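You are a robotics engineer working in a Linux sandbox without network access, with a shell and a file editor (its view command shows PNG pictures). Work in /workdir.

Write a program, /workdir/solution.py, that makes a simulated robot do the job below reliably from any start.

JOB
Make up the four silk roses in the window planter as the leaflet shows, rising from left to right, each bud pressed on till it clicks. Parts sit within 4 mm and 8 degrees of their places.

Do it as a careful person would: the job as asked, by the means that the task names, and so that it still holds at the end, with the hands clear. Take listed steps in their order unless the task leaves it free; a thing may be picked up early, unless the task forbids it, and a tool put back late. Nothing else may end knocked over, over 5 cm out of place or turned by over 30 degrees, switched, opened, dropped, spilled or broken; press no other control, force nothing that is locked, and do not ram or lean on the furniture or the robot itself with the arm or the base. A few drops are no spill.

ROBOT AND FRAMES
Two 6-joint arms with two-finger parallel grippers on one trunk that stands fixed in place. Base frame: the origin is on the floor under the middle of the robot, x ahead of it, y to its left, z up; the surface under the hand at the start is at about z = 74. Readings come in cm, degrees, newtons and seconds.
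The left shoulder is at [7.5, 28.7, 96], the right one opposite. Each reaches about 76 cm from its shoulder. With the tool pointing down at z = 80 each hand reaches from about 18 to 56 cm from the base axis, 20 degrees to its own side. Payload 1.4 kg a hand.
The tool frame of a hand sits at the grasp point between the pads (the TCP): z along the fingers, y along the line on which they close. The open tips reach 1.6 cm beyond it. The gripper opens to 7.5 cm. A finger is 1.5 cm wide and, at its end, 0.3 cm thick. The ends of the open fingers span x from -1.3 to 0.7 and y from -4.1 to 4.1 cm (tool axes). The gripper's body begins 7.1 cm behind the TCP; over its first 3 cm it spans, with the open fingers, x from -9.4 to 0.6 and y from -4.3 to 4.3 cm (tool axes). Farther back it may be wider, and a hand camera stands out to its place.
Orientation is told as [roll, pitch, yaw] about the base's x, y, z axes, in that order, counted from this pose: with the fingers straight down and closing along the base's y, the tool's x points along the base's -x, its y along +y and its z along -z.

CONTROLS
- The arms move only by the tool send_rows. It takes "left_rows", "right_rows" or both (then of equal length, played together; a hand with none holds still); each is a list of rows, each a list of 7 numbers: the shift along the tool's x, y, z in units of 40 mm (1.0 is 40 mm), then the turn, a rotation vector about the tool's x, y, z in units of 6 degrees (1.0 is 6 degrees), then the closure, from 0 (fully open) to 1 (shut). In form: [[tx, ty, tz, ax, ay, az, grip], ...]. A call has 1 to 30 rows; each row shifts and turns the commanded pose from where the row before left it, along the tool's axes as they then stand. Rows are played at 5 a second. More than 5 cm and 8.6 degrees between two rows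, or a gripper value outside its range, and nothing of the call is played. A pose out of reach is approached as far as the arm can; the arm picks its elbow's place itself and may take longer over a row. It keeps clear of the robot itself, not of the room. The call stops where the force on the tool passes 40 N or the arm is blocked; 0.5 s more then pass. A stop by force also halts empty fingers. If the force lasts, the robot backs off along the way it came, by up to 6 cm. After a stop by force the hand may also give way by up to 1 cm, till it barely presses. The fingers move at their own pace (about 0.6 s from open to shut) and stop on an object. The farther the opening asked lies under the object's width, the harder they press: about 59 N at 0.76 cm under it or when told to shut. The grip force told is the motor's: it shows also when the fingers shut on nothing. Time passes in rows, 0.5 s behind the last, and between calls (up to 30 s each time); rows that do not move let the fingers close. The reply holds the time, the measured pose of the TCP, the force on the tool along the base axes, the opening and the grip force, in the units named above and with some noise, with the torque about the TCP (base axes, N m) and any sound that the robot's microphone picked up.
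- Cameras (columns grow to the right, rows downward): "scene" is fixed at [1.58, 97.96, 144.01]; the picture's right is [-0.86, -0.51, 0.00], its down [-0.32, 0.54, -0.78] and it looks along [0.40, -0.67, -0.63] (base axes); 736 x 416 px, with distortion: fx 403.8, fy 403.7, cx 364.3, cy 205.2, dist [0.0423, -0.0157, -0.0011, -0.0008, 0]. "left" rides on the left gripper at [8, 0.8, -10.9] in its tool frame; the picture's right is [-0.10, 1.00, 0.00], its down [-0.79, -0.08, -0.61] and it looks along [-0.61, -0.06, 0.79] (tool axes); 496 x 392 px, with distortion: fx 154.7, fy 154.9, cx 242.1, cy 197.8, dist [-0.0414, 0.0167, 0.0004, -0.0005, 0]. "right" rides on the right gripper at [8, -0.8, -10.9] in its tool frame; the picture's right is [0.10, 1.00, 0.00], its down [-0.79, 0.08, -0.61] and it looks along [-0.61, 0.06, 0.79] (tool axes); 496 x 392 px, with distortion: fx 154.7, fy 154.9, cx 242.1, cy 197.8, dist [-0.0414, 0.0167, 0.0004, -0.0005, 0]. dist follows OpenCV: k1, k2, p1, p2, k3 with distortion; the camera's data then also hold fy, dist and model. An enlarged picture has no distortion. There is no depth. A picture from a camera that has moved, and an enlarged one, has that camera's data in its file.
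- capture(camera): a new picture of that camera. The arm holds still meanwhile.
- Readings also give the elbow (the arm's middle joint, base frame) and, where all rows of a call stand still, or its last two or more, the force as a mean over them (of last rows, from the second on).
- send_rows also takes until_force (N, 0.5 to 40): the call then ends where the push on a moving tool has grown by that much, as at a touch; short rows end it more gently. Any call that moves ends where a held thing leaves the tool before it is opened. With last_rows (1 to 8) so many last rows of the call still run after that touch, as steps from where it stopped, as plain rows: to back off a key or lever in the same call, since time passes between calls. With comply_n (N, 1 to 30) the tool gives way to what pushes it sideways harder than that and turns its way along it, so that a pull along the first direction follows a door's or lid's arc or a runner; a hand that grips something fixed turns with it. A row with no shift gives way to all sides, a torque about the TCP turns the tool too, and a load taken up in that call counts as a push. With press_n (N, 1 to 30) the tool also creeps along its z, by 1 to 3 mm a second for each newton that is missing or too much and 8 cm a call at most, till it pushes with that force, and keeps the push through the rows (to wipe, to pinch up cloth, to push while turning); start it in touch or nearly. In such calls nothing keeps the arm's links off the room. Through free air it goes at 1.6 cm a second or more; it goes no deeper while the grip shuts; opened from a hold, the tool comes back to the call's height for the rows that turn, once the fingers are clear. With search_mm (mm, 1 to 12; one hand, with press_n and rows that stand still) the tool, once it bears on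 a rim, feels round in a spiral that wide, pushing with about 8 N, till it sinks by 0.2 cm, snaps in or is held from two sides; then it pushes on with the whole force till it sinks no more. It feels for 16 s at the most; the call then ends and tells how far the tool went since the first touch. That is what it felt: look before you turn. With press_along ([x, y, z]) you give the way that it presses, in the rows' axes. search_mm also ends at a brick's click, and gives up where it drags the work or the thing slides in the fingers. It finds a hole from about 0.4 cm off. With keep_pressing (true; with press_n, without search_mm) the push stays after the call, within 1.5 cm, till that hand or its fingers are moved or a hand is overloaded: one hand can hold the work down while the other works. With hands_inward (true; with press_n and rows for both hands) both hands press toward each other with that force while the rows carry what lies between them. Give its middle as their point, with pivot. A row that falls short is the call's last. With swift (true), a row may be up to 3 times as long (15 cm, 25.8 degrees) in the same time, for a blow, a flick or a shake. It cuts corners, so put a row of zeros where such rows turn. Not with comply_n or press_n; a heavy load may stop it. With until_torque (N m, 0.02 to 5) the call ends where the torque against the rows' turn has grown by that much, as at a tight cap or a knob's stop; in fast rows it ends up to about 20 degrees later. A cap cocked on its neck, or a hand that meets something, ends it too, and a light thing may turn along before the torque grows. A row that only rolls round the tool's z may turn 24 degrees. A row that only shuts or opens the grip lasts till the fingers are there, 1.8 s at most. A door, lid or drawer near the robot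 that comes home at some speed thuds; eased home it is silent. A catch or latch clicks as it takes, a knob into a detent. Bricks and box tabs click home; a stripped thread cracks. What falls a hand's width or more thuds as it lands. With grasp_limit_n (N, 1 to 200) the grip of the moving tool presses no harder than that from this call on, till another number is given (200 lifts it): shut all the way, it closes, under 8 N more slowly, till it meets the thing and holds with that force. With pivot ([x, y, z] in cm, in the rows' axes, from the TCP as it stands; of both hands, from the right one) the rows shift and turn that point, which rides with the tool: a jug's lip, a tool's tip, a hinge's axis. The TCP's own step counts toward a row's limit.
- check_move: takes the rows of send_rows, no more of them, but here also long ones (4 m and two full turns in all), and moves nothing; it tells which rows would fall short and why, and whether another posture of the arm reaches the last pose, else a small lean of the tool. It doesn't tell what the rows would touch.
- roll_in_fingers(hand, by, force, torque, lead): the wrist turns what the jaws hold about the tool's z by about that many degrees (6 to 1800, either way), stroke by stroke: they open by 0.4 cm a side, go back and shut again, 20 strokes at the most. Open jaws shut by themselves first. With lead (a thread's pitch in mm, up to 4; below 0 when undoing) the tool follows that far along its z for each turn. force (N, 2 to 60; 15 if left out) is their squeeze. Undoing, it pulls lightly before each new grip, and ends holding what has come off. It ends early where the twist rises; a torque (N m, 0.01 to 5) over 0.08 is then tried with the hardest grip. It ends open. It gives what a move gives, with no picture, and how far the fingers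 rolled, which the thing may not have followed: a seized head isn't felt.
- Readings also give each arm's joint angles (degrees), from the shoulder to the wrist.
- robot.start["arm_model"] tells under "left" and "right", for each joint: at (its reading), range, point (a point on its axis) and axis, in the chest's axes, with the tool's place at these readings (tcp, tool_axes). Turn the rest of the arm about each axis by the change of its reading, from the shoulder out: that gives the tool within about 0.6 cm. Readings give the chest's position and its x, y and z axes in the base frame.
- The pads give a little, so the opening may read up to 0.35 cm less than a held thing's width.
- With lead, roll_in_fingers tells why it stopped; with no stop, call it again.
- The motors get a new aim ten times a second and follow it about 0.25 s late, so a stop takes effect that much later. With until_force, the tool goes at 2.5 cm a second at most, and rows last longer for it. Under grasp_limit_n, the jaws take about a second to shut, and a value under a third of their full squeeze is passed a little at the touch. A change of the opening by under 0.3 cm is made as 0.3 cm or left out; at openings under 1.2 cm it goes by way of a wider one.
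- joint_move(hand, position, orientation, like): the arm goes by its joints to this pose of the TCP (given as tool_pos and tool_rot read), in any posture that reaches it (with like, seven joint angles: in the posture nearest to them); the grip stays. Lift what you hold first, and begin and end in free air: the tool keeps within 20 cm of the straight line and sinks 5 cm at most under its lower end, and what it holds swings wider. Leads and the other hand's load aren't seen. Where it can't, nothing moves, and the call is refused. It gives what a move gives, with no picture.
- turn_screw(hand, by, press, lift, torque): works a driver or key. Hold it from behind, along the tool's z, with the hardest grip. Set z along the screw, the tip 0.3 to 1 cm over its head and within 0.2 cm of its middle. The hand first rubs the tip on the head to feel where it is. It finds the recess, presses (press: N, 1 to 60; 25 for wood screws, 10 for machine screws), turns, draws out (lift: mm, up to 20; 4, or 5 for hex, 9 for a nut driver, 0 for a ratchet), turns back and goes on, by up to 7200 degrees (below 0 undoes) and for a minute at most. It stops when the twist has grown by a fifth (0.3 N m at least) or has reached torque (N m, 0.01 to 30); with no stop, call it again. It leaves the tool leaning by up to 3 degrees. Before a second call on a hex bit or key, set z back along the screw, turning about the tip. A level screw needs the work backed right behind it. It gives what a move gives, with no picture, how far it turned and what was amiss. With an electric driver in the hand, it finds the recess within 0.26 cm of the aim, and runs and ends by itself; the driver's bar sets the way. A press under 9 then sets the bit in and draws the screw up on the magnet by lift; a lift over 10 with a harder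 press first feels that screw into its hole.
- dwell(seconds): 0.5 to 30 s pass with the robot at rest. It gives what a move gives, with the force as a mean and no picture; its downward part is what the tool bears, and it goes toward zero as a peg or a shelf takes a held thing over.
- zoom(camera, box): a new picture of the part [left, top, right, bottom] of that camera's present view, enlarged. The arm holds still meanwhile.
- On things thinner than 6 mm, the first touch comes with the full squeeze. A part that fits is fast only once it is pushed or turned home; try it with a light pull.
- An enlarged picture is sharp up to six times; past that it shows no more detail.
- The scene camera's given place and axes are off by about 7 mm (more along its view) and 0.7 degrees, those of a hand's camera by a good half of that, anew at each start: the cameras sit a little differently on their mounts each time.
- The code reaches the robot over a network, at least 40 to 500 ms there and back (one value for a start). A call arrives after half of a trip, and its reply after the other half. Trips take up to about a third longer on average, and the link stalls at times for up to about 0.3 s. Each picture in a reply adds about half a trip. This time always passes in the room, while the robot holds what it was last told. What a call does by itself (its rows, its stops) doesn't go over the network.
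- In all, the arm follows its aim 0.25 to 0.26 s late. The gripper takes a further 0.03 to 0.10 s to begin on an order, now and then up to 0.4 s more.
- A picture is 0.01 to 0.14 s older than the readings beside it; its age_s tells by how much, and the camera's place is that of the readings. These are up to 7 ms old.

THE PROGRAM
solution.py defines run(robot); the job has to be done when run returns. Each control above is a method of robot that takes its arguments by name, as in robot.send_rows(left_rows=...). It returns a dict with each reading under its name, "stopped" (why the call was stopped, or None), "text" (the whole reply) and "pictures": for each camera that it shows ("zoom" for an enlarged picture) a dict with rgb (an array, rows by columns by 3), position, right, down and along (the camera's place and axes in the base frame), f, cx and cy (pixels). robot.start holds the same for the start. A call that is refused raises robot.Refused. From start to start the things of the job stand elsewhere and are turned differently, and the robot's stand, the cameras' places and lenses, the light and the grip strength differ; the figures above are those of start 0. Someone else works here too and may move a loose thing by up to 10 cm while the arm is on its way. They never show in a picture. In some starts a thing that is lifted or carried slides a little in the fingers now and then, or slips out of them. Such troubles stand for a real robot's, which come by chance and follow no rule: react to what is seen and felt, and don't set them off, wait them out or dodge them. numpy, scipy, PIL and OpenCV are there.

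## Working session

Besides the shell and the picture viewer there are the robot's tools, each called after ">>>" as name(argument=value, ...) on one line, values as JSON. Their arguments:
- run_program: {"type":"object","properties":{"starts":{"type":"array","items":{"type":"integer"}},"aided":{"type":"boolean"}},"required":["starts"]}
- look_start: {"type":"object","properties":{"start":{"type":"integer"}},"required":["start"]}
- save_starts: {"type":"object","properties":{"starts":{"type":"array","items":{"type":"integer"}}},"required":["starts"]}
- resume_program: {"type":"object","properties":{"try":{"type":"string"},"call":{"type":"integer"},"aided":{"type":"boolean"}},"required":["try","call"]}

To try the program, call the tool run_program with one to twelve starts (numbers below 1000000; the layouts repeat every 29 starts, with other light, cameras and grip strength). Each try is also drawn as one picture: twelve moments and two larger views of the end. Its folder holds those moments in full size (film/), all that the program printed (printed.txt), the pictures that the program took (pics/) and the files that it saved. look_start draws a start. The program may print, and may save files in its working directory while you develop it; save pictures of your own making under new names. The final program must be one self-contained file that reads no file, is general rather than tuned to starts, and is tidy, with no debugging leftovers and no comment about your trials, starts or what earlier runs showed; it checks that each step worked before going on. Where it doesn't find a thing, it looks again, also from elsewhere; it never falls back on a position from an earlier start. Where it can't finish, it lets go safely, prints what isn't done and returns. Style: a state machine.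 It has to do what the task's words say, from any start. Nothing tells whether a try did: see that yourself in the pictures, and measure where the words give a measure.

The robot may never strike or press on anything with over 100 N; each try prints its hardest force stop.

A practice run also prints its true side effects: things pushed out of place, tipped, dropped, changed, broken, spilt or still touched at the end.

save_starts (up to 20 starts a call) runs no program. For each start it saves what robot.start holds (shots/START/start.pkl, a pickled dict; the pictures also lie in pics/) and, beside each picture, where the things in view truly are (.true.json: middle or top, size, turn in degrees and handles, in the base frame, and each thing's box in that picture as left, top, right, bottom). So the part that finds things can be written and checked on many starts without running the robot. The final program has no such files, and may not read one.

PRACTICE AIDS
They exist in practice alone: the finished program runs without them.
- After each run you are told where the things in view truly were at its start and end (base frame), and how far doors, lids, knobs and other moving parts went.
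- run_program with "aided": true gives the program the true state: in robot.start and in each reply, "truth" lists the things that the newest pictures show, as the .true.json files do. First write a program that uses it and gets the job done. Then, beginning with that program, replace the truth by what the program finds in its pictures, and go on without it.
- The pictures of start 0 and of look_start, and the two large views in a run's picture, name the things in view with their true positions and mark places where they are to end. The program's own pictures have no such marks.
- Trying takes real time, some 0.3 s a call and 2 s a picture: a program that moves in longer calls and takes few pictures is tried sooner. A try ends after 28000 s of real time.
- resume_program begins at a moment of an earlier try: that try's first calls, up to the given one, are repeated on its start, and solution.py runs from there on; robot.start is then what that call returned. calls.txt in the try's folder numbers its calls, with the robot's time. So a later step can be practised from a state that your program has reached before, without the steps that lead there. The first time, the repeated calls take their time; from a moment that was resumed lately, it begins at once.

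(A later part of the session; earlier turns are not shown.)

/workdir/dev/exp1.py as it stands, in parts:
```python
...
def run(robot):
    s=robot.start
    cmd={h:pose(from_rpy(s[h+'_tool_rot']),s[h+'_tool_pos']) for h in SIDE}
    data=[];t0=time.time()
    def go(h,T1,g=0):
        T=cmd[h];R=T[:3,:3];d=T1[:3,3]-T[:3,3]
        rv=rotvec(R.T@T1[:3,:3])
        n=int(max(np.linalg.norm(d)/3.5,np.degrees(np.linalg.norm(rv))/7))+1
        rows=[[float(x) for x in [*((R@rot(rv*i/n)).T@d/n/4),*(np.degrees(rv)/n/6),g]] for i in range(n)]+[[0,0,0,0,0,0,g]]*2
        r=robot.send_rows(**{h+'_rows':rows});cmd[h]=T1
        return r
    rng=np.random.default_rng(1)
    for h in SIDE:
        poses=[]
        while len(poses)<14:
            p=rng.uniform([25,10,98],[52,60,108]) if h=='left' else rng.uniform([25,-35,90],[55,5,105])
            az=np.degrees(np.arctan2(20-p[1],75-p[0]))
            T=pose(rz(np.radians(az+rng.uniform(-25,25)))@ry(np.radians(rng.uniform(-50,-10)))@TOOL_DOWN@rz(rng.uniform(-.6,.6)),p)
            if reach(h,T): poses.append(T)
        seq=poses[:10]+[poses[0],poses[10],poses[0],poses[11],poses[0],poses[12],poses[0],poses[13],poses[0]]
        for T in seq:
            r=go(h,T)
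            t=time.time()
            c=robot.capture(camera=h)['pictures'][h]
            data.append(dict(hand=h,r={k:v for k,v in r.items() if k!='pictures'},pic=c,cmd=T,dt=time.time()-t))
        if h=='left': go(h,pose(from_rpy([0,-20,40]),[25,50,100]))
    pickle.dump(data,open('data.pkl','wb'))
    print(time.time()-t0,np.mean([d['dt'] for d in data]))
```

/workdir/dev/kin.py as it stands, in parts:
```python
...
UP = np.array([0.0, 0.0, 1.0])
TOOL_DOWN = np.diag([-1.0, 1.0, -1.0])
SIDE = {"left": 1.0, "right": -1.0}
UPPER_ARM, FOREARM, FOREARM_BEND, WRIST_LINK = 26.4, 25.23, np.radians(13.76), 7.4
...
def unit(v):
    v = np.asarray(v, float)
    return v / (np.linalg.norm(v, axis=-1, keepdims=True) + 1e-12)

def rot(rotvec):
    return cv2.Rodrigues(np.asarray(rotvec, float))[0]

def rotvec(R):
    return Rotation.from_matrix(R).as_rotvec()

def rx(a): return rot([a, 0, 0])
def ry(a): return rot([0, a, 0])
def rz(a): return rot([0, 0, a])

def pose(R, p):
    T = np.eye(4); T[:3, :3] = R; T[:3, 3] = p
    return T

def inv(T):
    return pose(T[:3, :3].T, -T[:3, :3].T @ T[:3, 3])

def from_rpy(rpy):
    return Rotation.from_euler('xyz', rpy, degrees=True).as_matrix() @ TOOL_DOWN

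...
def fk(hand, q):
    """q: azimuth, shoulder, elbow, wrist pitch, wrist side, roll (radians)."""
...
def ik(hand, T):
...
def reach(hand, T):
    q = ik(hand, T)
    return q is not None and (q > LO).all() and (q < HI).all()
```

>>> run_program(starts=[0,5,8])

```text
start 0: the program ran to its end; ended at 116 s after 77 calls; force stops 0; side effects: none; picture: runs/005_start0/film.png
truly, at the start (base frame, cm): window planter middle [47.2, 25.2, 76.5], turned -91.0 degrees; short rose stem middle [50.6, 57.8, 81.4], turned -93.0 degrees; leaf sprig middle [36.5, 61.0, 77.2], turned -90.0 degrees; rose calyx middle [24.8, 14.8, 74.8], turned -109.0 degrees; yellow petal ring middle [47.3, -15.2, 75.2], turned -15.0 degrees; middle rose stem middle [51.0, 66.8, 82.4], turned -93.0 degrees; leaf sprig middle [29.6, 52.5, 75.0], turned 43.0 degrees; rose calyx middle [29.1, 44.3, 74.8], turned -94.0 degrees; pink petal ring middle [41.2, 1.7, 75.2], turned 161.0 degrees; tall rose stem middle [50.4, 53.3, 83.4], turned -93.0 degrees; leaf sprig middle [59.3, 57.5, 76.0], turned -145.0 degrees; rose calyx middle [57.4, 8.0, 74.8], turned 92.0 degrees; red petal ring middle [65.4, 0.5, 75.2], turned 109.0 degrees; tallest rose stem middle [50.8, 62.3, 84.4], turned -93.0 degrees; leaf sprig middle [38.1, 70.9, 76.0], turned -128.0 degrees; rose calyx middle [22.7, -9.7, 74.8], turned -5.0 degrees
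truly, at the end (base frame, cm): window planter middle [47.2, 25.2, 76.5], turned -91.0 degrees; short rose stem middle [50.6, 57.8, 81.4], turned -93.0 degrees; leaf sprig middle [36.5, 61.0, 77.2], turned -90.0 degrees; rose calyx middle [24.8, 14.8, 74.8], turned -109.0 degrees; yellow petal ring middle [47.3, -15.2, 75.2], turned -15.0 degrees; middle rose stem middle [51.0, 66.8, 82.4], turned -93.0 degrees; leaf sprig middle [29.6, 52.5, 75.0], turned 43.0 degrees; rose calyx middle [29.1, 44.3, 74.8], turned -94.0 degrees; pink petal ring middle [41.2, 1.7, 75.2], turned 161.0 degrees; tall rose stem middle [50.4, 53.3, 83.4], turned -93.0 degrees; leaf sprig middle [59.3, 57.5, 76.0], turned -145.0 degrees; rose calyx middle [57.4, 8.0, 74.8], turned 92.0 degrees; red petal ring middle [65.4, 0.5, 75.2], turned 109.0 degrees; tallest rose stem middle [50.8, 62.3, 84.4], turned -93.0 degrees; leaf sprig middle [38.1, 70.9, 76.0], turned -128.0 degrees; rose calyx middle [22.7, -9.7, 74.8], turned -5.0 degrees
125.50278830528259 1.3259389337740446

start 5: the program ran to its end; ended at 104 s after 77 calls; force stops 0; side effects: none; picture: runs/005_start5/film.png
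truly, at the start (base frame, cm): window planter middle [47.0, 15.5, 76.5], turned -110.0 degrees; short rose stem middle [46.2, 45.0, 81.4], turned -103.0 degrees; leaf sprig middle [46.2, 60.3, 76.0], turned -101.0 degrees; rose calyx middle [57.9, 38.9, 74.8], turned -159.0 degrees; yellow petal ring middle [59.1, -12.8, 75.2], turned -97.0 degrees; middle rose stem middle [48.2, 53.7, 82.4], turned -103.0 degrees; leaf sprig middle [31.1, 57.0, 76.0], turned -103.0 degrees; rose calyx middle [25.6, 18.2, 74.8], turned 177.0 degrees; pink petal ring middle [54.0, -32.2, 75.2], turned 2.0 degrees; tall rose stem middle [45.3, 40.6, 83.4], turned -103.0 degrees; leaf sprig middle [60.3, 53.9, 76.0], turned -129.0 degrees; rose calyx middle [40.6, -10.6, 74.8], turned -43.0 degrees; red petal ring middle [35.7, -37.5, 75.2], turned 120.0 degrees; tallest rose stem middle [47.2, 49.3, 84.4], turned -103.0 degrees; leaf sprig middle [27.7, 36.4, 76.0], turned -66.0 degrees; rose calyx middle [29.7, 1.7, 75.3], turned 138.0 degrees
truly, at the end (base frame, cm): window planter middle [47.0, 15.5, 76.5], turned -110.0 degrees; short rose stem middle [46.2, 45.0, 81.4], turned -103.0 degrees; leaf sprig middle [46.2, 60.3, 76.0], turned -101.0 degrees; rose calyx middle [57.9, 38.9, 74.8], turned -159.0 degrees; yellow petal ring middle [59.1, -12.8, 75.2], turned -97.0 degrees; middle rose stem middle [48.2, 53.7, 82.4], turned -103.0 degrees; leaf sprig middle [31.1, 57.0, 76.0], turned -103.0 degrees; rose calyx middle [25.6, 18.2, 74.8], turned 177.0 degrees; pink petal ring middle [54.0, -32.2, 75.2], turned 2.0 degrees; tall rose stem middle [45.3, 40.6, 83.4], turned -103.0 degrees; leaf sprig middle [60.3, 53.9, 76.0], turned -129.0 degrees; rose calyx middle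 [40.6, -10.6, 74.8], turned -43.0 degrees; red petal ring middle [35.7, -37.5, 75.2], turned 120.0 degrees; tallest rose stem middle [47.2, 49.3, 84.4], turned -103.0 degrees; leaf sprig middle [27.7, 36.4, 76.0], turned -66.0 degrees; rose calyx middle [29.7, 1.7, 75.3], turned 138.0 degrees
120.41855192184448 1.2372929924412777

start 8: the program ran to its end; ended at 107 s after 77 calls; force stops 0; side effects: none; picture: runs/005_start8/film.png
truly, at the start (base frame, cm): window planter middle [41.0, 25.0, 76.5], turned -90.0 degrees; short rose stem middle [48.3, 53.6, 81.4], turned -98.0 degrees; leaf sprig middle [50.5, 71.5, 76.0], turned -13.0 degrees; rose calyx middle [23.1, 49.0, 74.8], turned -78.0 degrees; yellow petal ring middle [58.3, 3.2, 75.2], turned 52.0 degrees; middle rose stem middle [49.6, 62.5, 82.4], turned -98.0 degrees; leaf sprig middle [38.8, 60.2, 76.0], turned -5.0 degrees; rose calyx middle [20.9, 37.9, 76.0], turned -73.0 degrees; pink petal ring middle [43.1, 0.9, 75.2], turned -110.0 degrees; tall rose stem middle [47.7, 49.1, 83.4], turned -98.0 degrees; leaf sprig middle [33.6, 39.3, 76.0], turned -2.0 degrees; rose calyx middle [33.7, 16.9, 74.8], turned 82.0 degrees; red petal ring middle [32.1, -26.9, 75.2], turned -132.0 degrees; tallest rose stem middle [49.0, 58.0, 84.4], turned -98.0 degrees; leaf sprig middle [56.4, 52.1, 76.0], turned 9.0 degrees; rose calyx middle [49.9, 28.3, 74.8], turned -135.0 degrees
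truly, at the end (base frame, cm): window planter middle [41.0, 25.0, 76.5], turned -90.0 degrees; short rose stem middle [48.3, 53.6, 81.4], turned -98.0 degrees; leaf sprig middle [50.5, 71.5, 76.0], turned -13.0 degrees; rose calyx middle [23.1, 49.0, 74.8], turned -78.0 degrees; yellow petal ring middle [58.3, 3.2, 75.2], turned 52.0 degrees; middle rose stem middle [49.6, 62.5, 82.4], turned -98.0 degrees; leaf sprig middle [38.8, 60.2, 76.0], turned -5.0 degrees; rose calyx middle [20.9, 37.9, 76.0], turned -73.0 degrees; pink petal ring middle [43.1, 0.9, 75.2], turned -110.0 degrees; tall rose stem middle [47.7, 49.1, 83.4], turned -98.0 degrees; leaf sprig middle [33.6, 39.3, 76.0], turned -2.0 degrees; rose calyx middle [33.7, 16.9, 74.8], turned 82.0 degrees; red petal ring middle [32.1, -26.9, 75.2], turned -132.0 degrees; tallest rose stem middle [49.0, 58.0, 84.4], turned -98.0 degrees; leaf sprig middle [56.4, 52.1, 76.0], turned 9.0 degrees; rose calyx middle [49.9, 28.3, 74.8], turned -135.0 degrees
119.03474354743958 1.2616895374498869
```

```bash
ls /workdir/runs/*
```

```text
/workdir/runs/003_start0:
calls.txt
film
film.png
pics
printed.txt
solution.py

/workdir/runs/004_start0:
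calls.txt
film
film.png
pics
printed.txt
solution.py

/workdir/runs/005_start0:
calls.txt
data.pkl
film
film.png
pics
printed.txt
solution.py

/workdir/runs/005_start5:
calls.txt
data.pkl
film
film.png
pics
printed.txt
solution.py

/workdir/runs/005_start8:
calls.txt
data.pkl
film
film.png
pics
printed.txt
solution.py
```

```bash
cd /workdir/dev && cat > sfm.py <<'E'
import pickle,sys
from kin import *
import scipy.sparse as sp, scipy.sparse.linalg as spl
np.set_printoptions(precision=2,suppress=True,linewidth=200)
run=sys.argv[1]
D=pickle.load(open(f'../runs/{run}/data.pkl','rb'))
def camT(c): 
    R=np.array([c['right'],c['down'],c['along']]).T;u,_,v=np.linalg.svd(R);return pose(u@v,c['position'])
sift=cv2.SIFT_create(contrastThreshold=0.012,enable_precise_upscale=True)
F=[]
masks={}
for h in SIDE:
    g=np.array([d['pic']['rgb'].mean(2) for d in D if d['hand']==h])
    masks[h]=255-cv2.dilate((np.percentile(g,85,axis=0)<85).astype(np.uint8)*255,np.ones((15,15)))
for d in D:
    c=d['pic'];g=cv2.cvtColor(c['rgb'],cv2.COLOR_RGB2GRAY)
    k,de=sift.detectAndCompute(g,masks[d['hand']])
    ok=[i for i,x in enumerate(k) if x.size<9]
    K=np.array([[c['f'],0,c['cx']],[0,c['fy'],c['cy']],[0,0,1]])
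    u=cv2.undistortPointsIter(np.array([k[i].pt for i in ok])[:,None],K,c['dist'],None,None,(3,30,1e-9))[:,0]
    de=de[ok];F.append((u,np.sqrt(de/de.sum(1,keepdims=True))))
Ts=[camT(d['pic']) for d in D]
par={}
def find(a):
    while par.setdefault(a,a)!=a: a=par[a]
    return a
bf=cv2.BFMatcher()
for i in range(len(D)):
    for j in range(i):
        m=[a for a,b in bf.knnMatch(F[i][1],F[j][1],2) if a.distance<0.75*b.distance]
        if len(m)<15: continue
        a=F[i][0][[x.queryIdx for x in m]];b=F[j][0][[x.trainIdx for x in m]]
        if np.linalg.norm(Ts[i][:3,3]-Ts[j][:3,3])<2: inl=np.linalg.norm(a-b-np.median(a-b,0),axis=1)<0.06
        else:
            E,inl=cv2.findEssentialMat(a,b,np.eye(3),cv2.RANSAC,0.999,0.8/155);inl=inl.ravel()>0
        if inl.sum()<12: continue
        for x,o in zip(m,inl):
            if o: par[find((i,x.queryIdx))]=find((j,x.trainIdx))
tr={}
for a in list(par): tr.setdefault(find(a),[]).append(a)
X=[];obs=[]
for t in tr.values():
    if len({a for a,_ in t})<len(t) or len(t)<3: continue
    A=np.zeros((3,3));b=np.zeros(3);ds=[]
    for i,k in t:
        d=unit(Ts[i][:3,:3]@[*F[i][0][k],1]);M=np.eye(3)-np.outer(d,d);A+=M;b+=M@Ts[i][:3,3];ds.append(d)
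    ds=np.array(ds)
    if (ds@ds.T).min()>np.cos(np.radians(12)): continue
    x=np.linalg.solve(A,b)
    if min((inv(Ts[i])@[*x,1])[2] for i,_ in t)<8: continue
    for i,k in t: obs.append((i,len(X),*F[i][0][k]))
    X.append(x)
X=np.array(X);obs=np.array(obs);ci=obs[:,0].astype(int);pi=obs[:,1].astype(int);uv=obs[:,2:]
R=np.array([T[:3,:3] for T in Ts]);P=np.array([T[:3,3] for T in Ts]);R0=R.copy();P0=P.copy();n=len(D)
def skew(v): 
    S=np.zeros(v.shape[:-1]+(3,3));S[...,0,1]=-v[...,2];S[...,0,2]=v[...,1];S[...,1,2]=-v[...,0];return S-S.swapaxes(-1,-2)
for it in range(45):
    c=max(0.5,8*0.85**it)
    Y=np.einsum('nji,nj->ni',R[ci],X[pi]-P[ci]);r=(Y[:,:2]/Y[:,2:]-uv)*155
    Jp=np.zeros((len(Y),2,3));Jp[:,0,0]=Jp[:,1,1]=1/Y[:,2];Jp[:,:,2]=-Y[:,:2]/Y[:,2:]**2;Jp*=155
    w=1/np.sqrt(1+(r**2).sum(1)/c**2)/0.4*(Y[:,2]>3);Jp*=w[:,None,None]
    JX=Jp@R[ci].swapaxes(1,2);JR=Jp@skew(Y)
    vals=np.concatenate([JR,-JX,JX],2);cols=np.concatenate([ci[:,None]*6+np.arange(6),6*n+pi[:,None]*3+np.arange(3)],1)
    J=sp.csr_matrix((vals.ravel(),(np.repeat(np.arange(2*len(Y)),9),np.repeat(cols,2,0).ravel())),shape=(2*len(Y),6*n+3*len(X)))
    wp=np.r_[np.tile([1/.1**2]*3+[1/1.5**2]*3,n),np.full(3*len(X),1e-2)]
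    e=np.r_[np.concatenate([np.r_[rotvec(R0[i].T@R[i]),P[i]-P0[i]] for i in range(n)]),np.zeros(3*len(X))]
    dx=spl.spsolve((J.T@J+sp.diags(wp)).tocsc(),-(J.T@(r*w[:,None]).ravel()+wp*e))
    for i in range(n): R[i]=R[i]@rot(dx[6*i:6*i+3]);P[i]+=dx[6*i+3:6*i+6]
    X+=dx[6*n:].reshape(-1,3)
e=np.linalg.norm(r,axis=1);print('points',len(X),'obs',len(obs),'med',np.median(e))
out=[]
for i,d in enumerate(D):
    h=d['hand'];T=pose(from_rpy(d['r'][h+'_tool_rot']),d['r'][h+'_tool_pos']);q=ik(h,T)
    out.append(dict(hand=h,q=q,read=Ts[i],true=pose(R[i],P[i]),n=((ci==i)&(e<1)).sum(),tool=T))
    if len(sys.argv)>2: print(h[0],i,out[-1]['n'],np.degrees(q).round(0),'dR',np.degrees(rotvec(R[i]@R0[i].T)),'dP',P[i]-P0[i],(inv(T)@Ts[i])[:3,3])
pickle.dump(out,open(f'sfm_{run}.pkl','wb'))
E
python3 sfm.py 005_start0 v; python3 sfm.py 005_start5;python3 sfm.py 005_start8
```

```text
points 487 obs 2846 med 0.2310707070152681
l 0 108 [49. 26. 71. 69. 35. 63.] dR [-2.03 -1.89  0.19] dP [0.14 0.07 0.26] [  7.92   0.89 -11.  ]
l 1 120 [ 2. 28. 56. 81. 15. 48.] dR [-2.33  0.16  0.47] dP [-0.09 -0.16 -0.13] [  8.02   0.84 -11.03]
l 2 80 [50. 11. 89. 76. 44. 79.] dR [-1.69 -1.8   0.73] dP [ 0.15 -0.06  0.49] [  7.94   0.85 -11.02]
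l 3 141 [-23. -21. 108.  62.  -4.  27.] dR [-1.99  1.06 -0.41] dP [-0.25 -0.3  -0.22] [  8.01   0.9  -11.04]
l 4 83 [-30.  13.  76.  74. -19. -19.] dR [-2.21  0.69 -0.29] dP [-0.41  0.43 -0.43] [  7.96   0.89 -11.  ]
l 5 135 [ 23. -23. 112.  79.  21.  85.] dR [-2.13 -0.79  0.53] dP [-0.11 -0.49 -0.02] [  8.04   0.84 -11.03]
l 6 120 [-15.   3.  85.  63.  -5.   9.] dR [-2.32  0.58 -0.63] dP [-0.18  0.25 -0.12] [  7.95   0.87 -11.02]
l 7 85 [56. -4. 97. 74. 40. 92.] dR [-1.65 -2.22  0.12] dP [ 0.21 -0.06  0.16] [  7.96   0.88 -11.01]
l 8 39 [-36.   8.  80.  83. -14. -74.] dR [-1.63  1.57  0.79] dP [0.19 0.1  0.46] [  7.95   0.8  -11.02]
l 9 106 [ 37. -22. 111.  55.  27.  30.] dR [-1.87 -1.44 -0.75] dP [-0.12 -0.13  0.27] [  7.94   0.87 -11.  ]
l 10 90 [48. 26. 71. 69. 35. 63.] dR [-2.02 -1.97  0.16] dP [0.18 0.08 0.2 ] [  7.97   0.85 -11.02]
l 11 66 [ 3. 26. 59. 79. 18. 76.] dR [-2.21  0.53  0.49] dP [-0.07 -0.15 -0.11] [  8.05   0.83 -11.05]
l 12 100 [49. 27. 70. 70. 35. 63.] dR [-2.02 -1.92  0.25] dP [0.1  0.17 0.24] [  7.95   0.86 -11.  ]
l 13 101 [-24.  18.  68.  60. -11. -30.] dR [-1.91  0.76 -0.99] dP [-0.42  0.34 -0.01] [  7.94   0.82 -11.  ]
l 14 85 [49. 26. 71. 69. 35. 63.] dR [-2.02 -1.96  0.24] dP [0.11 0.07 0.21] [  7.98   0.84 -11.02]
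l 15 116 [-14.   0. 101.  40.   6.   1.] dR [-1.9   0.78 -0.88] dP [-0.09  0.27  0.03] [  7.94   0.86 -11.04]
l 16 93 [49. 26. 71. 69. 35. 62.] dR [-2.   -2.    0.14] dP [0.21 0.11 0.16] [  7.97   0.85 -11.03]
l 17 78 [ 34. -12. 106.  69.  18.  40.] dR [-2.08 -1.54  0.36] dP [ 0.08 -0.04  0.22] [  8.01   0.85 -11.  ]
l 18 93 [49. 26. 70. 70. 35. 62.] dR [-1.95 -1.94  0.25] dP [0.07 0.03 0.29] [  7.96   0.86 -11.02]
r 19 60 [ 25.  35.  50.  68.  -8. -37.] dR [-0.14  0.06  0.75] dP [ 0.07  0.01 -0.22] [  8.09  -0.79 -10.94]
r 20 21 [ -2.  31.  78.  41. -27. -21.] dR [-0.06 -0.16  0.78] dP [ 0.07 -0.28 -0.37] [  8.08  -0.86 -10.95]
r 21 16 [ -3.  22.  84.  62. -20. -59.] dR [0.08 0.04 0.86] dP [ 0.    0.18 -0.35] [  8.09  -0.8  -10.95]
r 22 48 [40. 23. 73. 52.  7.  2.] dR [-0.5   0.1   0.66] dP [ 0.22 -0.19  0.12] [  8.07  -0.82 -10.94]
r 23 16 [ -3. -31. 140.  40. -22. -28.] dR [-0.39  0.18  0.46] dP [-0.26 -0.01  0.41] [  8.1   -0.84 -10.92]
r 24 28 [ 17.  10. 116.  17. -21. -50.] dR [-0.5  -0.33  0.35] dP [-0.15 -0.04 -0.01] [  8.07  -0.78 -10.9 ]
r 25 16 [ 39.  17.  95.  39.  -5. -32.] dR [-0.57 -0.29  0.68] dP [0.04 0.06 0.16] [  8.07  -0.76 -10.95]
r 26 26 [  3.  44.  56.  66. -43. -55.] dR [ 0.02 -0.55  0.55] dP [-0.03 -0.03 -0.38] [  8.07  -0.8  -10.95]
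r 27 22 [ 10. -12. 129.  39. -26. -11.] dR [-0.62  0.11  0.18] dP [-0.16  0.24  0.54] [  8.09  -0.84 -10.93]
r 28 48 [27. 14. 94. 38. -2. 27.] dR [ 0.06 -0.12  0.65] dP [ 0.49 -0.35 -0.55] [  8.03  -0.85 -10.94]
r 29 49 [ 25.  36.  50.  67.  -9. -37.] dR [-0.11 -0.13  0.73] dP [-0.07 -0.07 -0.17] [  8.04  -0.79 -10.92]
r 30 41 [57. 27. 63. 72. 17. 34.] dR [-0.44 -0.09  0.57] dP [ 0.19 -0.03 -0.  ] [  8.08  -0.82 -10.88]
r 31 56 [ 24.  36.  49.  68.  -8. -37.] dR [-0.14  0.01  0.66] dP [ 0.01 -0.07 -0.22] [  8.06  -0.76 -10.9 ]
r 32 0 [ 28.  16. 104.  50.  -3. -28.] dR [0. 0. 0.] dP [0. 0. 0.] [  8.08  -0.78 -10.9 ]
r 33 48 [ 25.  36.  49.  68.  -9. -37.] dR [-0.08  0.03  0.81] dP [ 0.07 -0.01 -0.26] [  8.11  -0.77 -10.93]
r 34 19 [  6.  20. 100.  38. -44. -72.] dR [-0.27 -0.48  0.57] dP [ 0.01  0.2  -0.17] [  8.06  -0.77 -10.96]
r 35 47 [ 24.  35.  50.  67.  -9. -38.] dR [-0.22 -0.06  0.41] dP [-0.08 -0.12 -0.09] [  8.11  -0.78 -10.88]
r 36 31 [ 42.   9. 117.  20.   7.   9.] dR [-0.49 -0.19  0.36] dP [-0.06  0.06 -0.1 ] [  8.09  -0.83 -10.94]
r 37 53 [ 24.  36.  49.  68.  -8. -38.] dR [-0.04 -0.08  0.71] dP [-0.06 -0.06 -0.27] [  8.06  -0.79 -10.91]
points 410 obs 2402 med 0.2503475590831463
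points 390 obs 2180 med 0.20278939922619
```

```bash
cd /workdir/dev && cat >> sfm.py <<'E'
ok=e<1.2
pickle.dump((X,ci[ok],pi[ok],uv[ok]),open(f'sfmpts_{run}.pkl','wb'))
E
cat > fitk.py <<'E'
import pickle,sys
from kin import *
import scipy.sparse as sp, scipy.sparse.linalg as spl
np.set_printoptions(precision=2,suppress=True,linewidth=200)
def skew(v): 
    S=np.zeros(v.shape[:-1]+(3,3));S[...,0,1]=-v[...,2];S[...,0,2]=v[...,1];S[...,1,2]=-v[...,0];return S-S.swapaxes(-1,-2)
def torques(h,q):
    base = np.array([6.0, 30.0 * SIDE[h], 96.0]);ax=[];pt=[]
    R = rz(q[0]); p = base + R @ [2, 0, 0];ax.append(UP);pt.append(base)
    ax.append(R[:,1]);pt.append(p);R = R @ ry(q[1]); p = p + R[:, 2] * UPPER_ARM
    ax.append(R[:,1]);pt.append(p);R = R @ ry(q[2]); p = p + R @ ry(-FOREARM_BEND)[:, 2] * FOREARM
    ax.append(R[:,1]);pt.append(p);R = R @ ry(q[3]); p = p + R[:, 2] * WRIST_LINK
    ax.append(R[:,0]);pt.append(p);R = R @ rx(q[4]) @ rz(q[5]);ax.append(R[:,2]);pt.append(p)
    ms=[(1,1.4,(pt[1]+pt[2])/2),(2,1.0,(pt[2]+pt[3])/2),(3,0.47,(pt[3]+pt[4])/2),(4,0.4,p+R[:,2]*2),(5,0.7,p+R@[0.5,0,8])]
    return np.array([sum(np.cross(c-pt[j],[0,0,-9.81*m])@ax[j] for k,m,c in ms if k>=j)/100 for j in range(6)])
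for run in sys.argv[1:]:
  O=pickle.load(open(f'sfm_{run}.pkl','rb'));X0,ci,pi,uv=pickle.load(open(f'sfmpts_{run}.pkl','rb'))
  mount={}
  for h in SIDE:
    M=np.mean([inv(o['tool'])@o['read'] for o in O if o['hand']==h],0);u,_,v=np.linalg.svd(M[:3,:3]);M[:3,:3]=u@v;mount[h]=M
    print(h,M[:3,3],np.degrees(rotvec(M[:3,:3])))
  for o in O:
    o['q']=ik(o['hand'],o['read']@inv(mount[o['hand']]));o['tau']=torques(o['hand'],o['q'])
  NP=36
  def cam(o,x):
    h=o['hand'];p=x[:NP] if h=='left' else x[NP:]
    q=o['q']+p[:6]+p[12:18]*o['tau']+p[18:24]*np.tanh(o['tau']/0.05)+p[24:30]*(o['q']-np.radians([0,10,90,60,0,0]))
    return pose(rot(p[30:33]),p[33:36]+np.array([6,30*SIDE[h],92])-rot(p[30:33])@[6,30*SIDE[h],92])@fk(h,q)@mount[h]@pose(rot(p[6:9]),p[9:12])
  d=np.radians(1);z=1e-6
  for name,sig in (('off',[3*d]*6+[.4*d]*3+[.4]*3+[z]*24),('sag',[3*d]*6+[.4*d]*3+[.4]*3+[d]*6+[z]*18),('play',[3*d]*6+[.4*d]*3+[.4]*3+[d]*12+[z]*12),('all',[3*d]*6+[.4*d]*3+[.4]*3+[d]*12+[.02]*6+[.5*d]*3+[.3]*3)):
    x=np.zeros(2*NP);X=X0.copy();sig=np.array(sig*2)
    for it in range(14):
        Ts=np.array([cam(o,x) for o in O]);G=np.zeros((len(O),6,2*NP))
        if it%5==0:
          for k in range(2*NP):
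            y=x.copy();y[k]+=1e-5
            for i,o in enumerate(O):
                if (k<NP)==(o['hand']=='left'):
                    T=cam(o,y);S=Ts[i,:3,:3].T@T[:3,:3];G[i,:,k]=np.r_[S[2,1],S[0,2],S[1,0],T[:3,3]-Ts[i,:3,3]]/1e-5
          G0=G
        G=G0
        R=Ts[:,:3,:3];P=Ts[:,:3,3]
        Y=np.einsum('nji,nj->ni',R[ci],X[pi]-P[ci]);r=(Y[:,:2]/Y[:,2:]-uv)*155
        Jp=np.zeros((len(Y),2,3));Jp[:,0,0]=Jp[:,1,1]=1/Y[:,2];Jp[:,:,2]=-Y[:,:2]/Y[:,2:]**2;Jp*=155
        w=1/np.sqrt(1+(r**2).sum(1)/max(.5,8*.6**it)**2)/0.3;Jp*=w[:,None,None]
        JX=Jp@R[ci].swapaxes(1,2);Jc=np.concatenate([Jp@skew(Y),-JX],2)@G[ci]
        J=sp.hstack([sp.csr_matrix(Jc.reshape(-1,2*NP)),sp.csr_matrix((JX.ravel(),(np.repeat(np.arange(2*len(Y)),3),np.repeat(pi[:,None]*3+np.arange(3),2,0).ravel())),shape=(2*len(Y),3*len(X)))])
        wp=np.r_[1/sig**2,np.full(3*len(X),1e-3)];H=(J.T@J+sp.diags(wp)).toarray()
        dx=np.linalg.solve(H,-(J.T@(r*w[:,None]).ravel()+wp*np.r_[x,np.zeros(3*len(X))]))
        x+=dx[:2*NP];X+=dx[2*NP:].reshape(-1,3)
    sd=np.sqrt(np.diag(np.linalg.inv(H))[:2*NP])
    print(run,name,'med',np.median(np.linalg.norm(r,axis=1)).round(3))
    if name in('play','all'):
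      for p in (x[:NP],x[NP:],sd[:NP]): print('   off',p[:6]/d,'cam',p[6:9]/d,p[9:12],'sag',p[13:17]/d,'play',p[21:24]/d, *((p[24:30]*100,p[30:33]/d,p[33:]) if name=='all' else ()))
E
for s in 0 5 8; do python3 sfm.py 005_start$s; done; python3 fitk.py 005_start0 005_start5 005_start8
```

```text
points 487 obs 2846 med 0.2310707070152681
points 410 obs 2402 med 0.2503475590831463
points 390 obs 2180 med 0.20278939922619
left [  7.97   0.86 -11.02] [-28.35 -31.43  91.82]
right [  8.08  -0.8  -10.93] [-30.5  -27.76  81.19]
005_start0 off med 0.273
005_start0 sag med 0.262
005_start0 play med 0.257
   off [ 0.81 -0.38  0.07 -1.37  2.89 -0.56] cam [-0.24 -0.24 -0.24] [0.17 0.25 0.04] sag [0.05 0.06 0.24 0.39] play [1.44 0.06 0.11]
   off [-0.17  0.02 -0.35  0.67  0.24 -1.15] cam [0.04 0.12 0.07] [-0.02  0.57  0.01] sag [0.02 0.04 0.03 0.6 ] play [ 0.07 -0.02 -0.26]
   off [0.07 0.95 1.   0.33 0.01 0.39] cam [0.03 0.24 0.31] [0.09 0.05 0.03] sag [0.   0.04 0.06 0.1 ] play [0.26 0.01 0.1 ]
005_start0 all med 0.255
   off [ 1.17 -0.71  1.73 -1.18  2.89 -0.6 ] cam [-0.3  -0.24 -0.24] [ 0.15  0.19 -0.04] sag [ 0.11 -0.31  0.39 -0.85] play [1.32 0.07 0.4 ] [ 0.25 -0.61  0.44 -0.45 -1.08  0.21] [0.09 0.14 0.03] [0.02 0.02 0.02]
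   off [ 0.25 -0.62  0.18  0.73  0.15 -1.23] cam [0.03 0.14 0.11] [-0.11  0.44  0.1 ] sag [ 0.19 -0.2   0.27  1.11] play [ 0.08  0.03 -0.97] [-0.75 -2.41  0.14 -0.09 -0.09 -0.25] [-0.15 -0.13  0.01] [-0.02 -0.02 -0.02]
   off [0.63 1.09 1.23 0.49 0.01 0.39] cam [0.04 0.24 0.31] [0.09 0.06 0.05] sag [0.08 0.14 0.11 0.4 ] play [0.29 0.01 0.13] [0.07 1.1  0.15 0.33 0.41 0.05] [0.29 0.35 0.49] [0.29 0.22 0.26]
left [  7.94   0.84 -11.  ] [-28.55 -31.3   91.71]
right [  8.07  -0.77 -10.93] [-30.61 -27.71  80.98]
005_start5 off med 0.291
005_start5 sag med 0.269
005_start5 play med 0.272
   off [-0.02 -0.92  0.73  2.06  0.35  0.35] cam [-0.02 -0.23 -0.23] [ 0.18 -0.27 -0.14] sag [0.06 0.02 0.27 0.17] play [ 0.33  0.06 -0.19]
   off [ 0.13 -0.67  0.08  2.43  0.38  1.82] cam [-0.02 -0.03  0.07] [-0.18  0.05 -0.32] sag [ 0.05  0.07 -0.06  0.75] play [ 0.27  0.02 -0.19]
   off [0.09 0.95 1.04 0.32 0.01 0.39] cam [0.04 0.24 0.31] [0.09 0.06 0.04] sag [0.   0.05 0.07 0.12] play [0.2  0.01 0.11]
005_start5 all med 0.266
   off [ 0.44 -1.23  2.51  2.16  0.34  0.23] cam [-0.13 -0.16 -0.15] [ 0.11 -0.21 -0.29] sag [ 0.09 -0.29  0.24 -0.62] play [0.2  0.05 0.23] [ 0.13 -0.73 -0.25 -0.65 -0.66  0.32] [-0.15  0.32  0.01] [-0.02 -0.29  0.14]
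   off [ 0.26 -1.29  0.35  2.86  0.36  1.78] cam [ 0.08 -0.06  0.05] [-0.18  0.1  -0.18] sag [ 0.12  0.   -0.26 -0.03] play [ 0.32  0.02 -0.32] [-0.05 -0.86 -0.45 -0.95 -1.14 -0.05] [-0.23 -0.39  0.01] [ 0.02  0.29 -0.14]
   off [0.65 1.1  1.28 0.49 0.02 0.39] cam [0.05 0.24 0.31] [0.09 0.07 0.06] sag [0.08 0.15 0.13 0.48] play [0.21 0.01 0.15] [0.08 1.15 0.19 0.42 0.49 0.06] [0.31 0.36 0.49] [0.29 0.23 0.26]
left [  8.01   0.77 -11.04] [-28.45 -31.29  91.84]
right [  8.01  -0.82 -10.9 ] [-30.64 -27.75  81.14]
005_start8 off med 0.248
005_start8 sag med 0.242
005_start8 play med 0.233
   off [ 1.22 -0.26 -1.31  5.39  0.54  0.64] cam [-0.02 -0.32 -0.27] [ 0.14 -0.36  0.47] sag [0.05 0.19 0.15 0.07] play [-0.61  0.12 -0.4 ]
   off [ 1.49 -0.11 -0.9   1.74  0.9  -2.44] cam [-0.26 -0.41 -0.42] [0.17 0.02 0.45] sag [ 0.04  0.09 -0.12  0.84] play [ 0.19 -0.05 -0.25]
   off [0.12 0.95 1.02 0.4  0.01 0.39] cam [0.03 0.24 0.31] [0.09 0.05 0.04] sag [0.   0.04 0.07 0.11] play [0.31 0.01 0.1 ]
005_start8 all med 0.22
   off [ 1.89 -0.48 -0.26  6.73  0.54  0.65] cam [-0.18 -0.32 -0.27] [ 0.14 -0.41  0.42] sag [ 0.05 -0.14 -0.14 -2.58] play [-0.78  0.11  0.07] [ 0.27 -0.22 -0.41 -1.77 -2.55  0.22] [ 0.17 -0.08  0.05] [-0.18 -0.15 -0.07]
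   off [ 1.91 -0.66 -1.56  2.5   0.9  -2.49] cam [-0.22 -0.3  -0.31] [0.06 0.01 0.61] sag [ 0.11  0.15 -0.55  0.36] play [ 0.28 -0.11 -0.02] [ 0.21 -0.44  0.04 -0.76 -0.89  0.17] [ 0.02 -0.36  0.05] [0.19 0.15 0.07]
   off [0.63 1.1  1.26 0.54 0.01 0.39] cam [0.04 0.24 0.31] [0.09 0.06 0.05] sag [0.08 0.14 0.13 0.41] play [0.34 0.01 0.14] [0.07 1.16 0.15 0.34 0.43 0.06] [0.31 0.36 0.49] [0.29 0.23 0.27]
```

```bash
cd /workdir/dev && cat > exp2.py <<'E'
import pickle,time
SURVEY={'left':[(30,48,101,0,5,0),(28,68,101,20,5,0),(40,70,102,-35,15,0),(44,52,103,-40,30,20),(44,48,102,75,10,0),(30,45,104,-25,45,-25),(45,28,102,-70,10,0),
 (44,26,102,60,10,0),(30,28,101,0,5,0),(36,22,104,0,45,25),(28,8,101,-10,5,0),(42,8,103,25,30,0),(30,20,88,0,20,0),(28,40,88,-25,10,0),(25,58,88,-20,25,0),(32,2,88,15,25,0)],
 'right':[(30,-36,99,0,0,0),(44,-38,98,50,10,0),(46,-24,100,-45,10,0),(32,-18,100,0,5,0),(50,-14,100,45,35,-20),(30,-12,103,30,45,25),(44,-4,101,-30,15,0),
 (30,2,101,10,5,0),(40,4,102,95,15,0),(44,8,103,20,40,0),(32,-22,87,20,20,0),(48,-20,87,60,10,0),(52,-6,88,30,30,0),(30,0,88,10,15,0)]}
def tp(x,y,z,yaw,pitch,roll=0): return pose(rz(np.radians(yaw))@ry(-np.radians(pitch))@TOOL_DOWN@rz(np.radians(roll)),[x,y,z])
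MOUNT={'left':pose(rot(np.radians([-28.45,-31.35,91.8])),[7.98,.8,-11.03]),'right':pose(rot(np.radians([-30.6,-27.75,81.1])),[8.05,-.8,-10.92])}
PARK={'left':tp(22,52,103,50,15),'right':tp(24,-45,103,-40,15)}
def run(robot):
    s=robot.start
    cmd={h:pose(from_rpy(s[h+'_tool_rot']),s[h+'_tool_pos']) for h in SIDE}
    data=[];t0=time.time();last={}
    def play(h,Ts,g=0):
        rows=[]
        for T in Ts:
            D=inv(cmd[h])@T;cmd[h]=T
            rows.append([float(x) for x in [*D[:3,3]/4,*np.degrees(rotvec(D[:3,:3]))/6,g]])
        for i in range(0,len(rows),30): r=robot.send_rows(**{h+'_rows':rows[i:i+30]})
        last.clear();last.update(r);return r
    def go(h,T1,g=0):
        T=cmd[h];R=T[:3,:3];d=T1[:3,3]-T[:3,3]
        rv=rotvec(R.T@T1[:3,:3])
        n=int(max(np.linalg.norm(d)/3.5,np.degrees(np.linalg.norm(rv))/8))+1
        return play(h,[pose(R@rot(rv*i/n),T[:3,3]+d*i/n) for i in range(1,n+1)]+[T1]*2,g)
    def zoom(h,box,tag):
        c=robot.zoom(camera=h,box=[int(b) for b in box])['pictures']['zoom']
        data.append(dict(hand=h,r={k:v for k,v in last.items() if k!='pictures'},pic=c,tag=tag))
    def at(h,P,tag,m=6):
        Y=(inv(cmd[h]@MOUNT[h])@[*P,1])[:3];u=Y[:2]/Y[2]*154.7+[242,198];w=np.array([248,196])/m;u=np.clip(u,w,[496,392]-w)
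        zoom(h,[*(u-w),*(u+w)],tag)
    go('right',PARK['right'])
    for h in SIDE:
        for k,p in enumerate(SURVEY[h]):
            go(h,tp(*p))
            zoom(h,[0,10,248,206],'s');zoom(h,[248,10,496,206],'s')
            if k in(0,3,8):
                zoom(h,[160,150,243,216],'tip');zoom(h,[245,150,328,216],'tip')
        go(h,PARK[h])
    if abs(s['left_tool_pos'][1]-9.11)<.3:
        h='right'
        for P,tag in (((47.3,-15.2,75.2),'ring'),((41.2,1.7,75.2),'ring'),((41,-6.5,76),'bud'),((22.7,-9.7,74.8),'calyx')):
            for yaw,pitch in ((20,0),(50,42)):
                go(h,tp(P[0]-(4 if pitch else -4),P[1]-(3 if pitch else 0),83,yaw,pitch if P[0]>30 else 5));at(h,P,tag,4)
        go(h,tp(30,-10,90,30,30))
        go(h,tp(55,6,84,35,42));go(h,tp(55,6,79,35,42));at(h,(57.4,8,74.8),'calyx');go(h,tp(55,6,84,35,42));go(h,tp(59,8,84,35,10));at(h,(57.4,8,74.8),'calyx')
        go(h,tp(30,-15,104,90,50));
        for p in ((32,10,98,0,0),(32,10,98,-90,0),(32,10,98,-45,0)):
            go('left',tp(*p));zoom(h,[0,0,496,392],'hand');at(h,cmd['left'][:3,3]+[0,0,3],'hand',3)
        go(h,tp(30,-15,112,90,40))
        for p in ((32,10,92,0,0),(32,10,92,-90,0)):
            go('left',tp(*p));zoom(h,[80,0,410,260],'hand');at(h,cmd['left'][:3,3]+[0,0,2],'hand',5)
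    pickle.dump(data,open('data.pkl','wb'))
E
cat kin.py exp2.py > ../solution.py
python3 - <<'E'
import sys;sys.path.insert(0,'..')
from solution import *
for h in SIDE:
    for p in SURVEY[h]:
        q=ik(h,tp(*p))
        if not reach(h,tp(*p)): print(h,p,None if q is None else np.degrees(q).round())
    print(reach(h,PARK[h]))
for p in ((55,6,79,35,42),(59,8,84,35,10),(30,-15,104,90,50),(30,-15,112,90,40)): print(reach('right',tp(*p)))
E
```

```text
left (28, 68, 101, 20, 5, 0) None
left (40, 70, 102, -35, 15, 0) None
left (44, 52, 103, -40, 30, 20) [36. 33. 51. 88. 29. 93.]
left (44, 48, 102, 75, 10, 0) [ 27.  41.  39.  94.  -7. -48.]
left (45, 28, 102, -70, 10, 0) [-5. 30. 57. 89.  9. 65.]
left (44, 26, 102, 60, 10, 0) [ -4.  27.  61.  88.  -9. -64.]
True
right (44, -4, 101, -30, 15, 0) None
right (30, 2, 101, 10, 5, 0) [50. 37. 48. 91.  3. 40.]
right (40, 4, 102, 95, 15, 0) None
True
True
False
True
False
```

```bash
cd /workdir/dev && cat > pick_survey.py <<'E'
import pickle
from kin import *
np.set_printoptions(precision=2,suppress=True,linewidth=200)
MOUNT={'left':pose(rot(np.radians([-28.45,-31.35,91.8])),[7.98,.8,-11.03]),'right':pose(rot(np.radians([-30.6,-27.75,81.1])),[8.05,-.8,-10.92])}
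for s in (0,5,8):
    X=pickle.load(open(f'sfmpts_005_start{s}.pkl','rb'))[0]
    L=X[(X[:,0]>57)&(X[:,2]>78)&(X[:,0]<100)&(abs(X[:,1]-20)<30)]
    print(s,len(X),len(L),np.percentile(L,[1,50,99],axis=0).tolist().__repr__()[:0],np.percentile(L,[2,98],axis=0).ravel(),np.linalg.svd(L-np.median(L,0))[2][2])
rng=np.random.default_rng(0)
for h in SIDE:
    ys=np.arange(-5,85,5) if h=='left' else np.arange(-48,25,5)
    G=np.array([[x,y,75] for x in np.arange(18,72,5) for y in ys])
    C=[]
    while len(C)<1500:
        q=np.radians(np.round(rng.uniform([-60,-30,45,10,-45,-90],[75,50,135,80,45,90])/5)*5)
        if h=='right': q*= [-1,1,1,1,-1,-1]
        T=fk(h,q);c=T@MOUNT[h]
        if not(99<T[2,3]<108 and 22<T[0,3]<48 and c[2,3]>102 and c[0,3]>17 and (T@[-9.4,0,-7,1])[2]>100): continue
        if (h=='left' and T[1,3]<0) or (h=='right' and T[1,3]>10): continue
        Y=(G-c[:3,3])@c[:3,:3];u=Y[:,:2]/Y[:,2:]*154.7+[242,198];d=G-c[:3,3];dist=np.linalg.norm(d,axis=1);d/=dist[:,None]
        vis=(Y[:,2]>0)&(u[:,0]>10)&(u[:,0]<486)&(u[:,1]>18)&(u[:,1]<np.where(abs(u[:,0]-242)<65,172,198))&(d[:,2]<-.45)
        C.append((q,T,vis[:,None,None]*(np.eye(3)-d[:,:,None]*d[:,None,:])*(40/dist[:,None,None])**2))
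    I=np.tile(np.eye(3)*.1,(len(G),1,1));ch=[]
    for k in range(10):
        def sc(c):
            Q=np.array([x[0] for x in ch+[c]])/np.radians([35,20,25,20,25,50]);Q=Q-Q.mean(0)
            return np.log(np.linalg.det(I+c[2])).mean()+0.25*np.log(np.linalg.det(Q.T@Q+np.eye(6)))
        c=max(C,key=sc);ch.append(c);I=I+c[2]
    order=[];cur=np.radians([30,10,90,80,0,30])
    while ch:
        i=np.argmin([np.abs(c[0]-cur)@[2,1,1,1,1,.7] for c in ch]);order.append(ch.pop(i));cur=order[-1][0]
    print(h,[tuple(int(x) for x in np.degrees(c[0]).round()) for c in order])
    print([tuple(int(x) for x in c[1][:3,3].round()) for c in order])
    print(sum((np.trace(c[2],axis1=1,axis2=2)>0).astype(int) for c in order).reshape(-1,len(ys))[::2])
E
python3 pick_survey.py
```

```text
0 487 293  [ 65.08   9.94  78.9   77.2   49.78 100.5 ] [ 0.87 -0.   -0.49]
5 410 273  [ 64.99   4.09  78.49  79.68  44.61 101.38] [ 0.86 -0.05 -0.5 ]
8 390 227  [ 61.92  15.36  78.66  74.14  48.47 101.38] [ 0.87  0.03 -0.48]
left [(40, 15, 80, 65, 20, 35), (55, 25, 70, 65, 15, 80), (0, -20, 120, 55, 25, 80), (20, -20, 130, 20, -20, -65), (70, -10, 120, 65, 35, -70), (-15, 25, 90, 30, 40, -75), (-35, 0, 95, 80, -10, -40), (-30, -5, 95, 80, -20, -40), (-45, 20, 80, 70, -35, -85), (-55, 15, 90, 75, -40, 85)]
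[(38, 52, 102), (32, 67, 100), (34, 27, 100), (39, 44, 101), (26, 47, 101), (48, 4, 100), (27, 15, 102), (29, 20, 104), (38, 6, 99), (37, 10, 104)]
[[2 2 2 2 3 3 3 3 2 3 2 3 3 3 2 3 2 1]
 [3 3 3 4 4 5 5 7 6 6 6 6 5 5 5 5 5 3]
 [3 4 4 6 6 6 7 7 7 7 7 8 7 6 6 6 6 6]
 [6 5 5 5 5 5 6 6 5 6 6 7 7 7 7 7 7 5]
 [5 5 5 4 4 4 4 6 5 5 6 6 6 6 7 7 5 4]
 [4 4 5 4 4 4 4 4 4 3 3 4 4 3 4 4 4 3]]
right [(35, 30, 65, 75, -5, 75), (55, 5, 95, 70, 40, 85), (45, 5, 110, 15, 30, 75), (60, -20, 125, 75, 25, -60), (40, 35, 65, 75, 35, -70), (30, 30, 60, 65, -40, -90), (30, -15, 125, 20, -25, -80), (-45, -15, 115, 60, -25, -80), (-15, 0, 95, 75, -30, -25), (-70, -15, 125, 80, -40, 80)]
[(38, -1, 99), (31, -7, 101), (42, 0, 101), (23, -21, 99), (47, -13, 101), (45, 1, 104), (38, -8, 103), (28, -48, 100), (34, -31, 103), (25, -41, 102)]
[[1 3 3 3 4 3 3 3 5 4 3 4 4 4 3]
 [4 4 5 5 6 7 5 4 6 5 5 5 5 4 3]
 [4 6 6 6 6 7 7 7 6 7 5 5 5 5 5]
 [5 5 6 7 7 6 6 5 5 7 7 7 6 6 4]
 [4 5 6 7 6 6 6 6 5 5 6 5 6 4 4]
 [3 4 4 4 4 5 5 5 4 3 3 3 5 5 5]]
```

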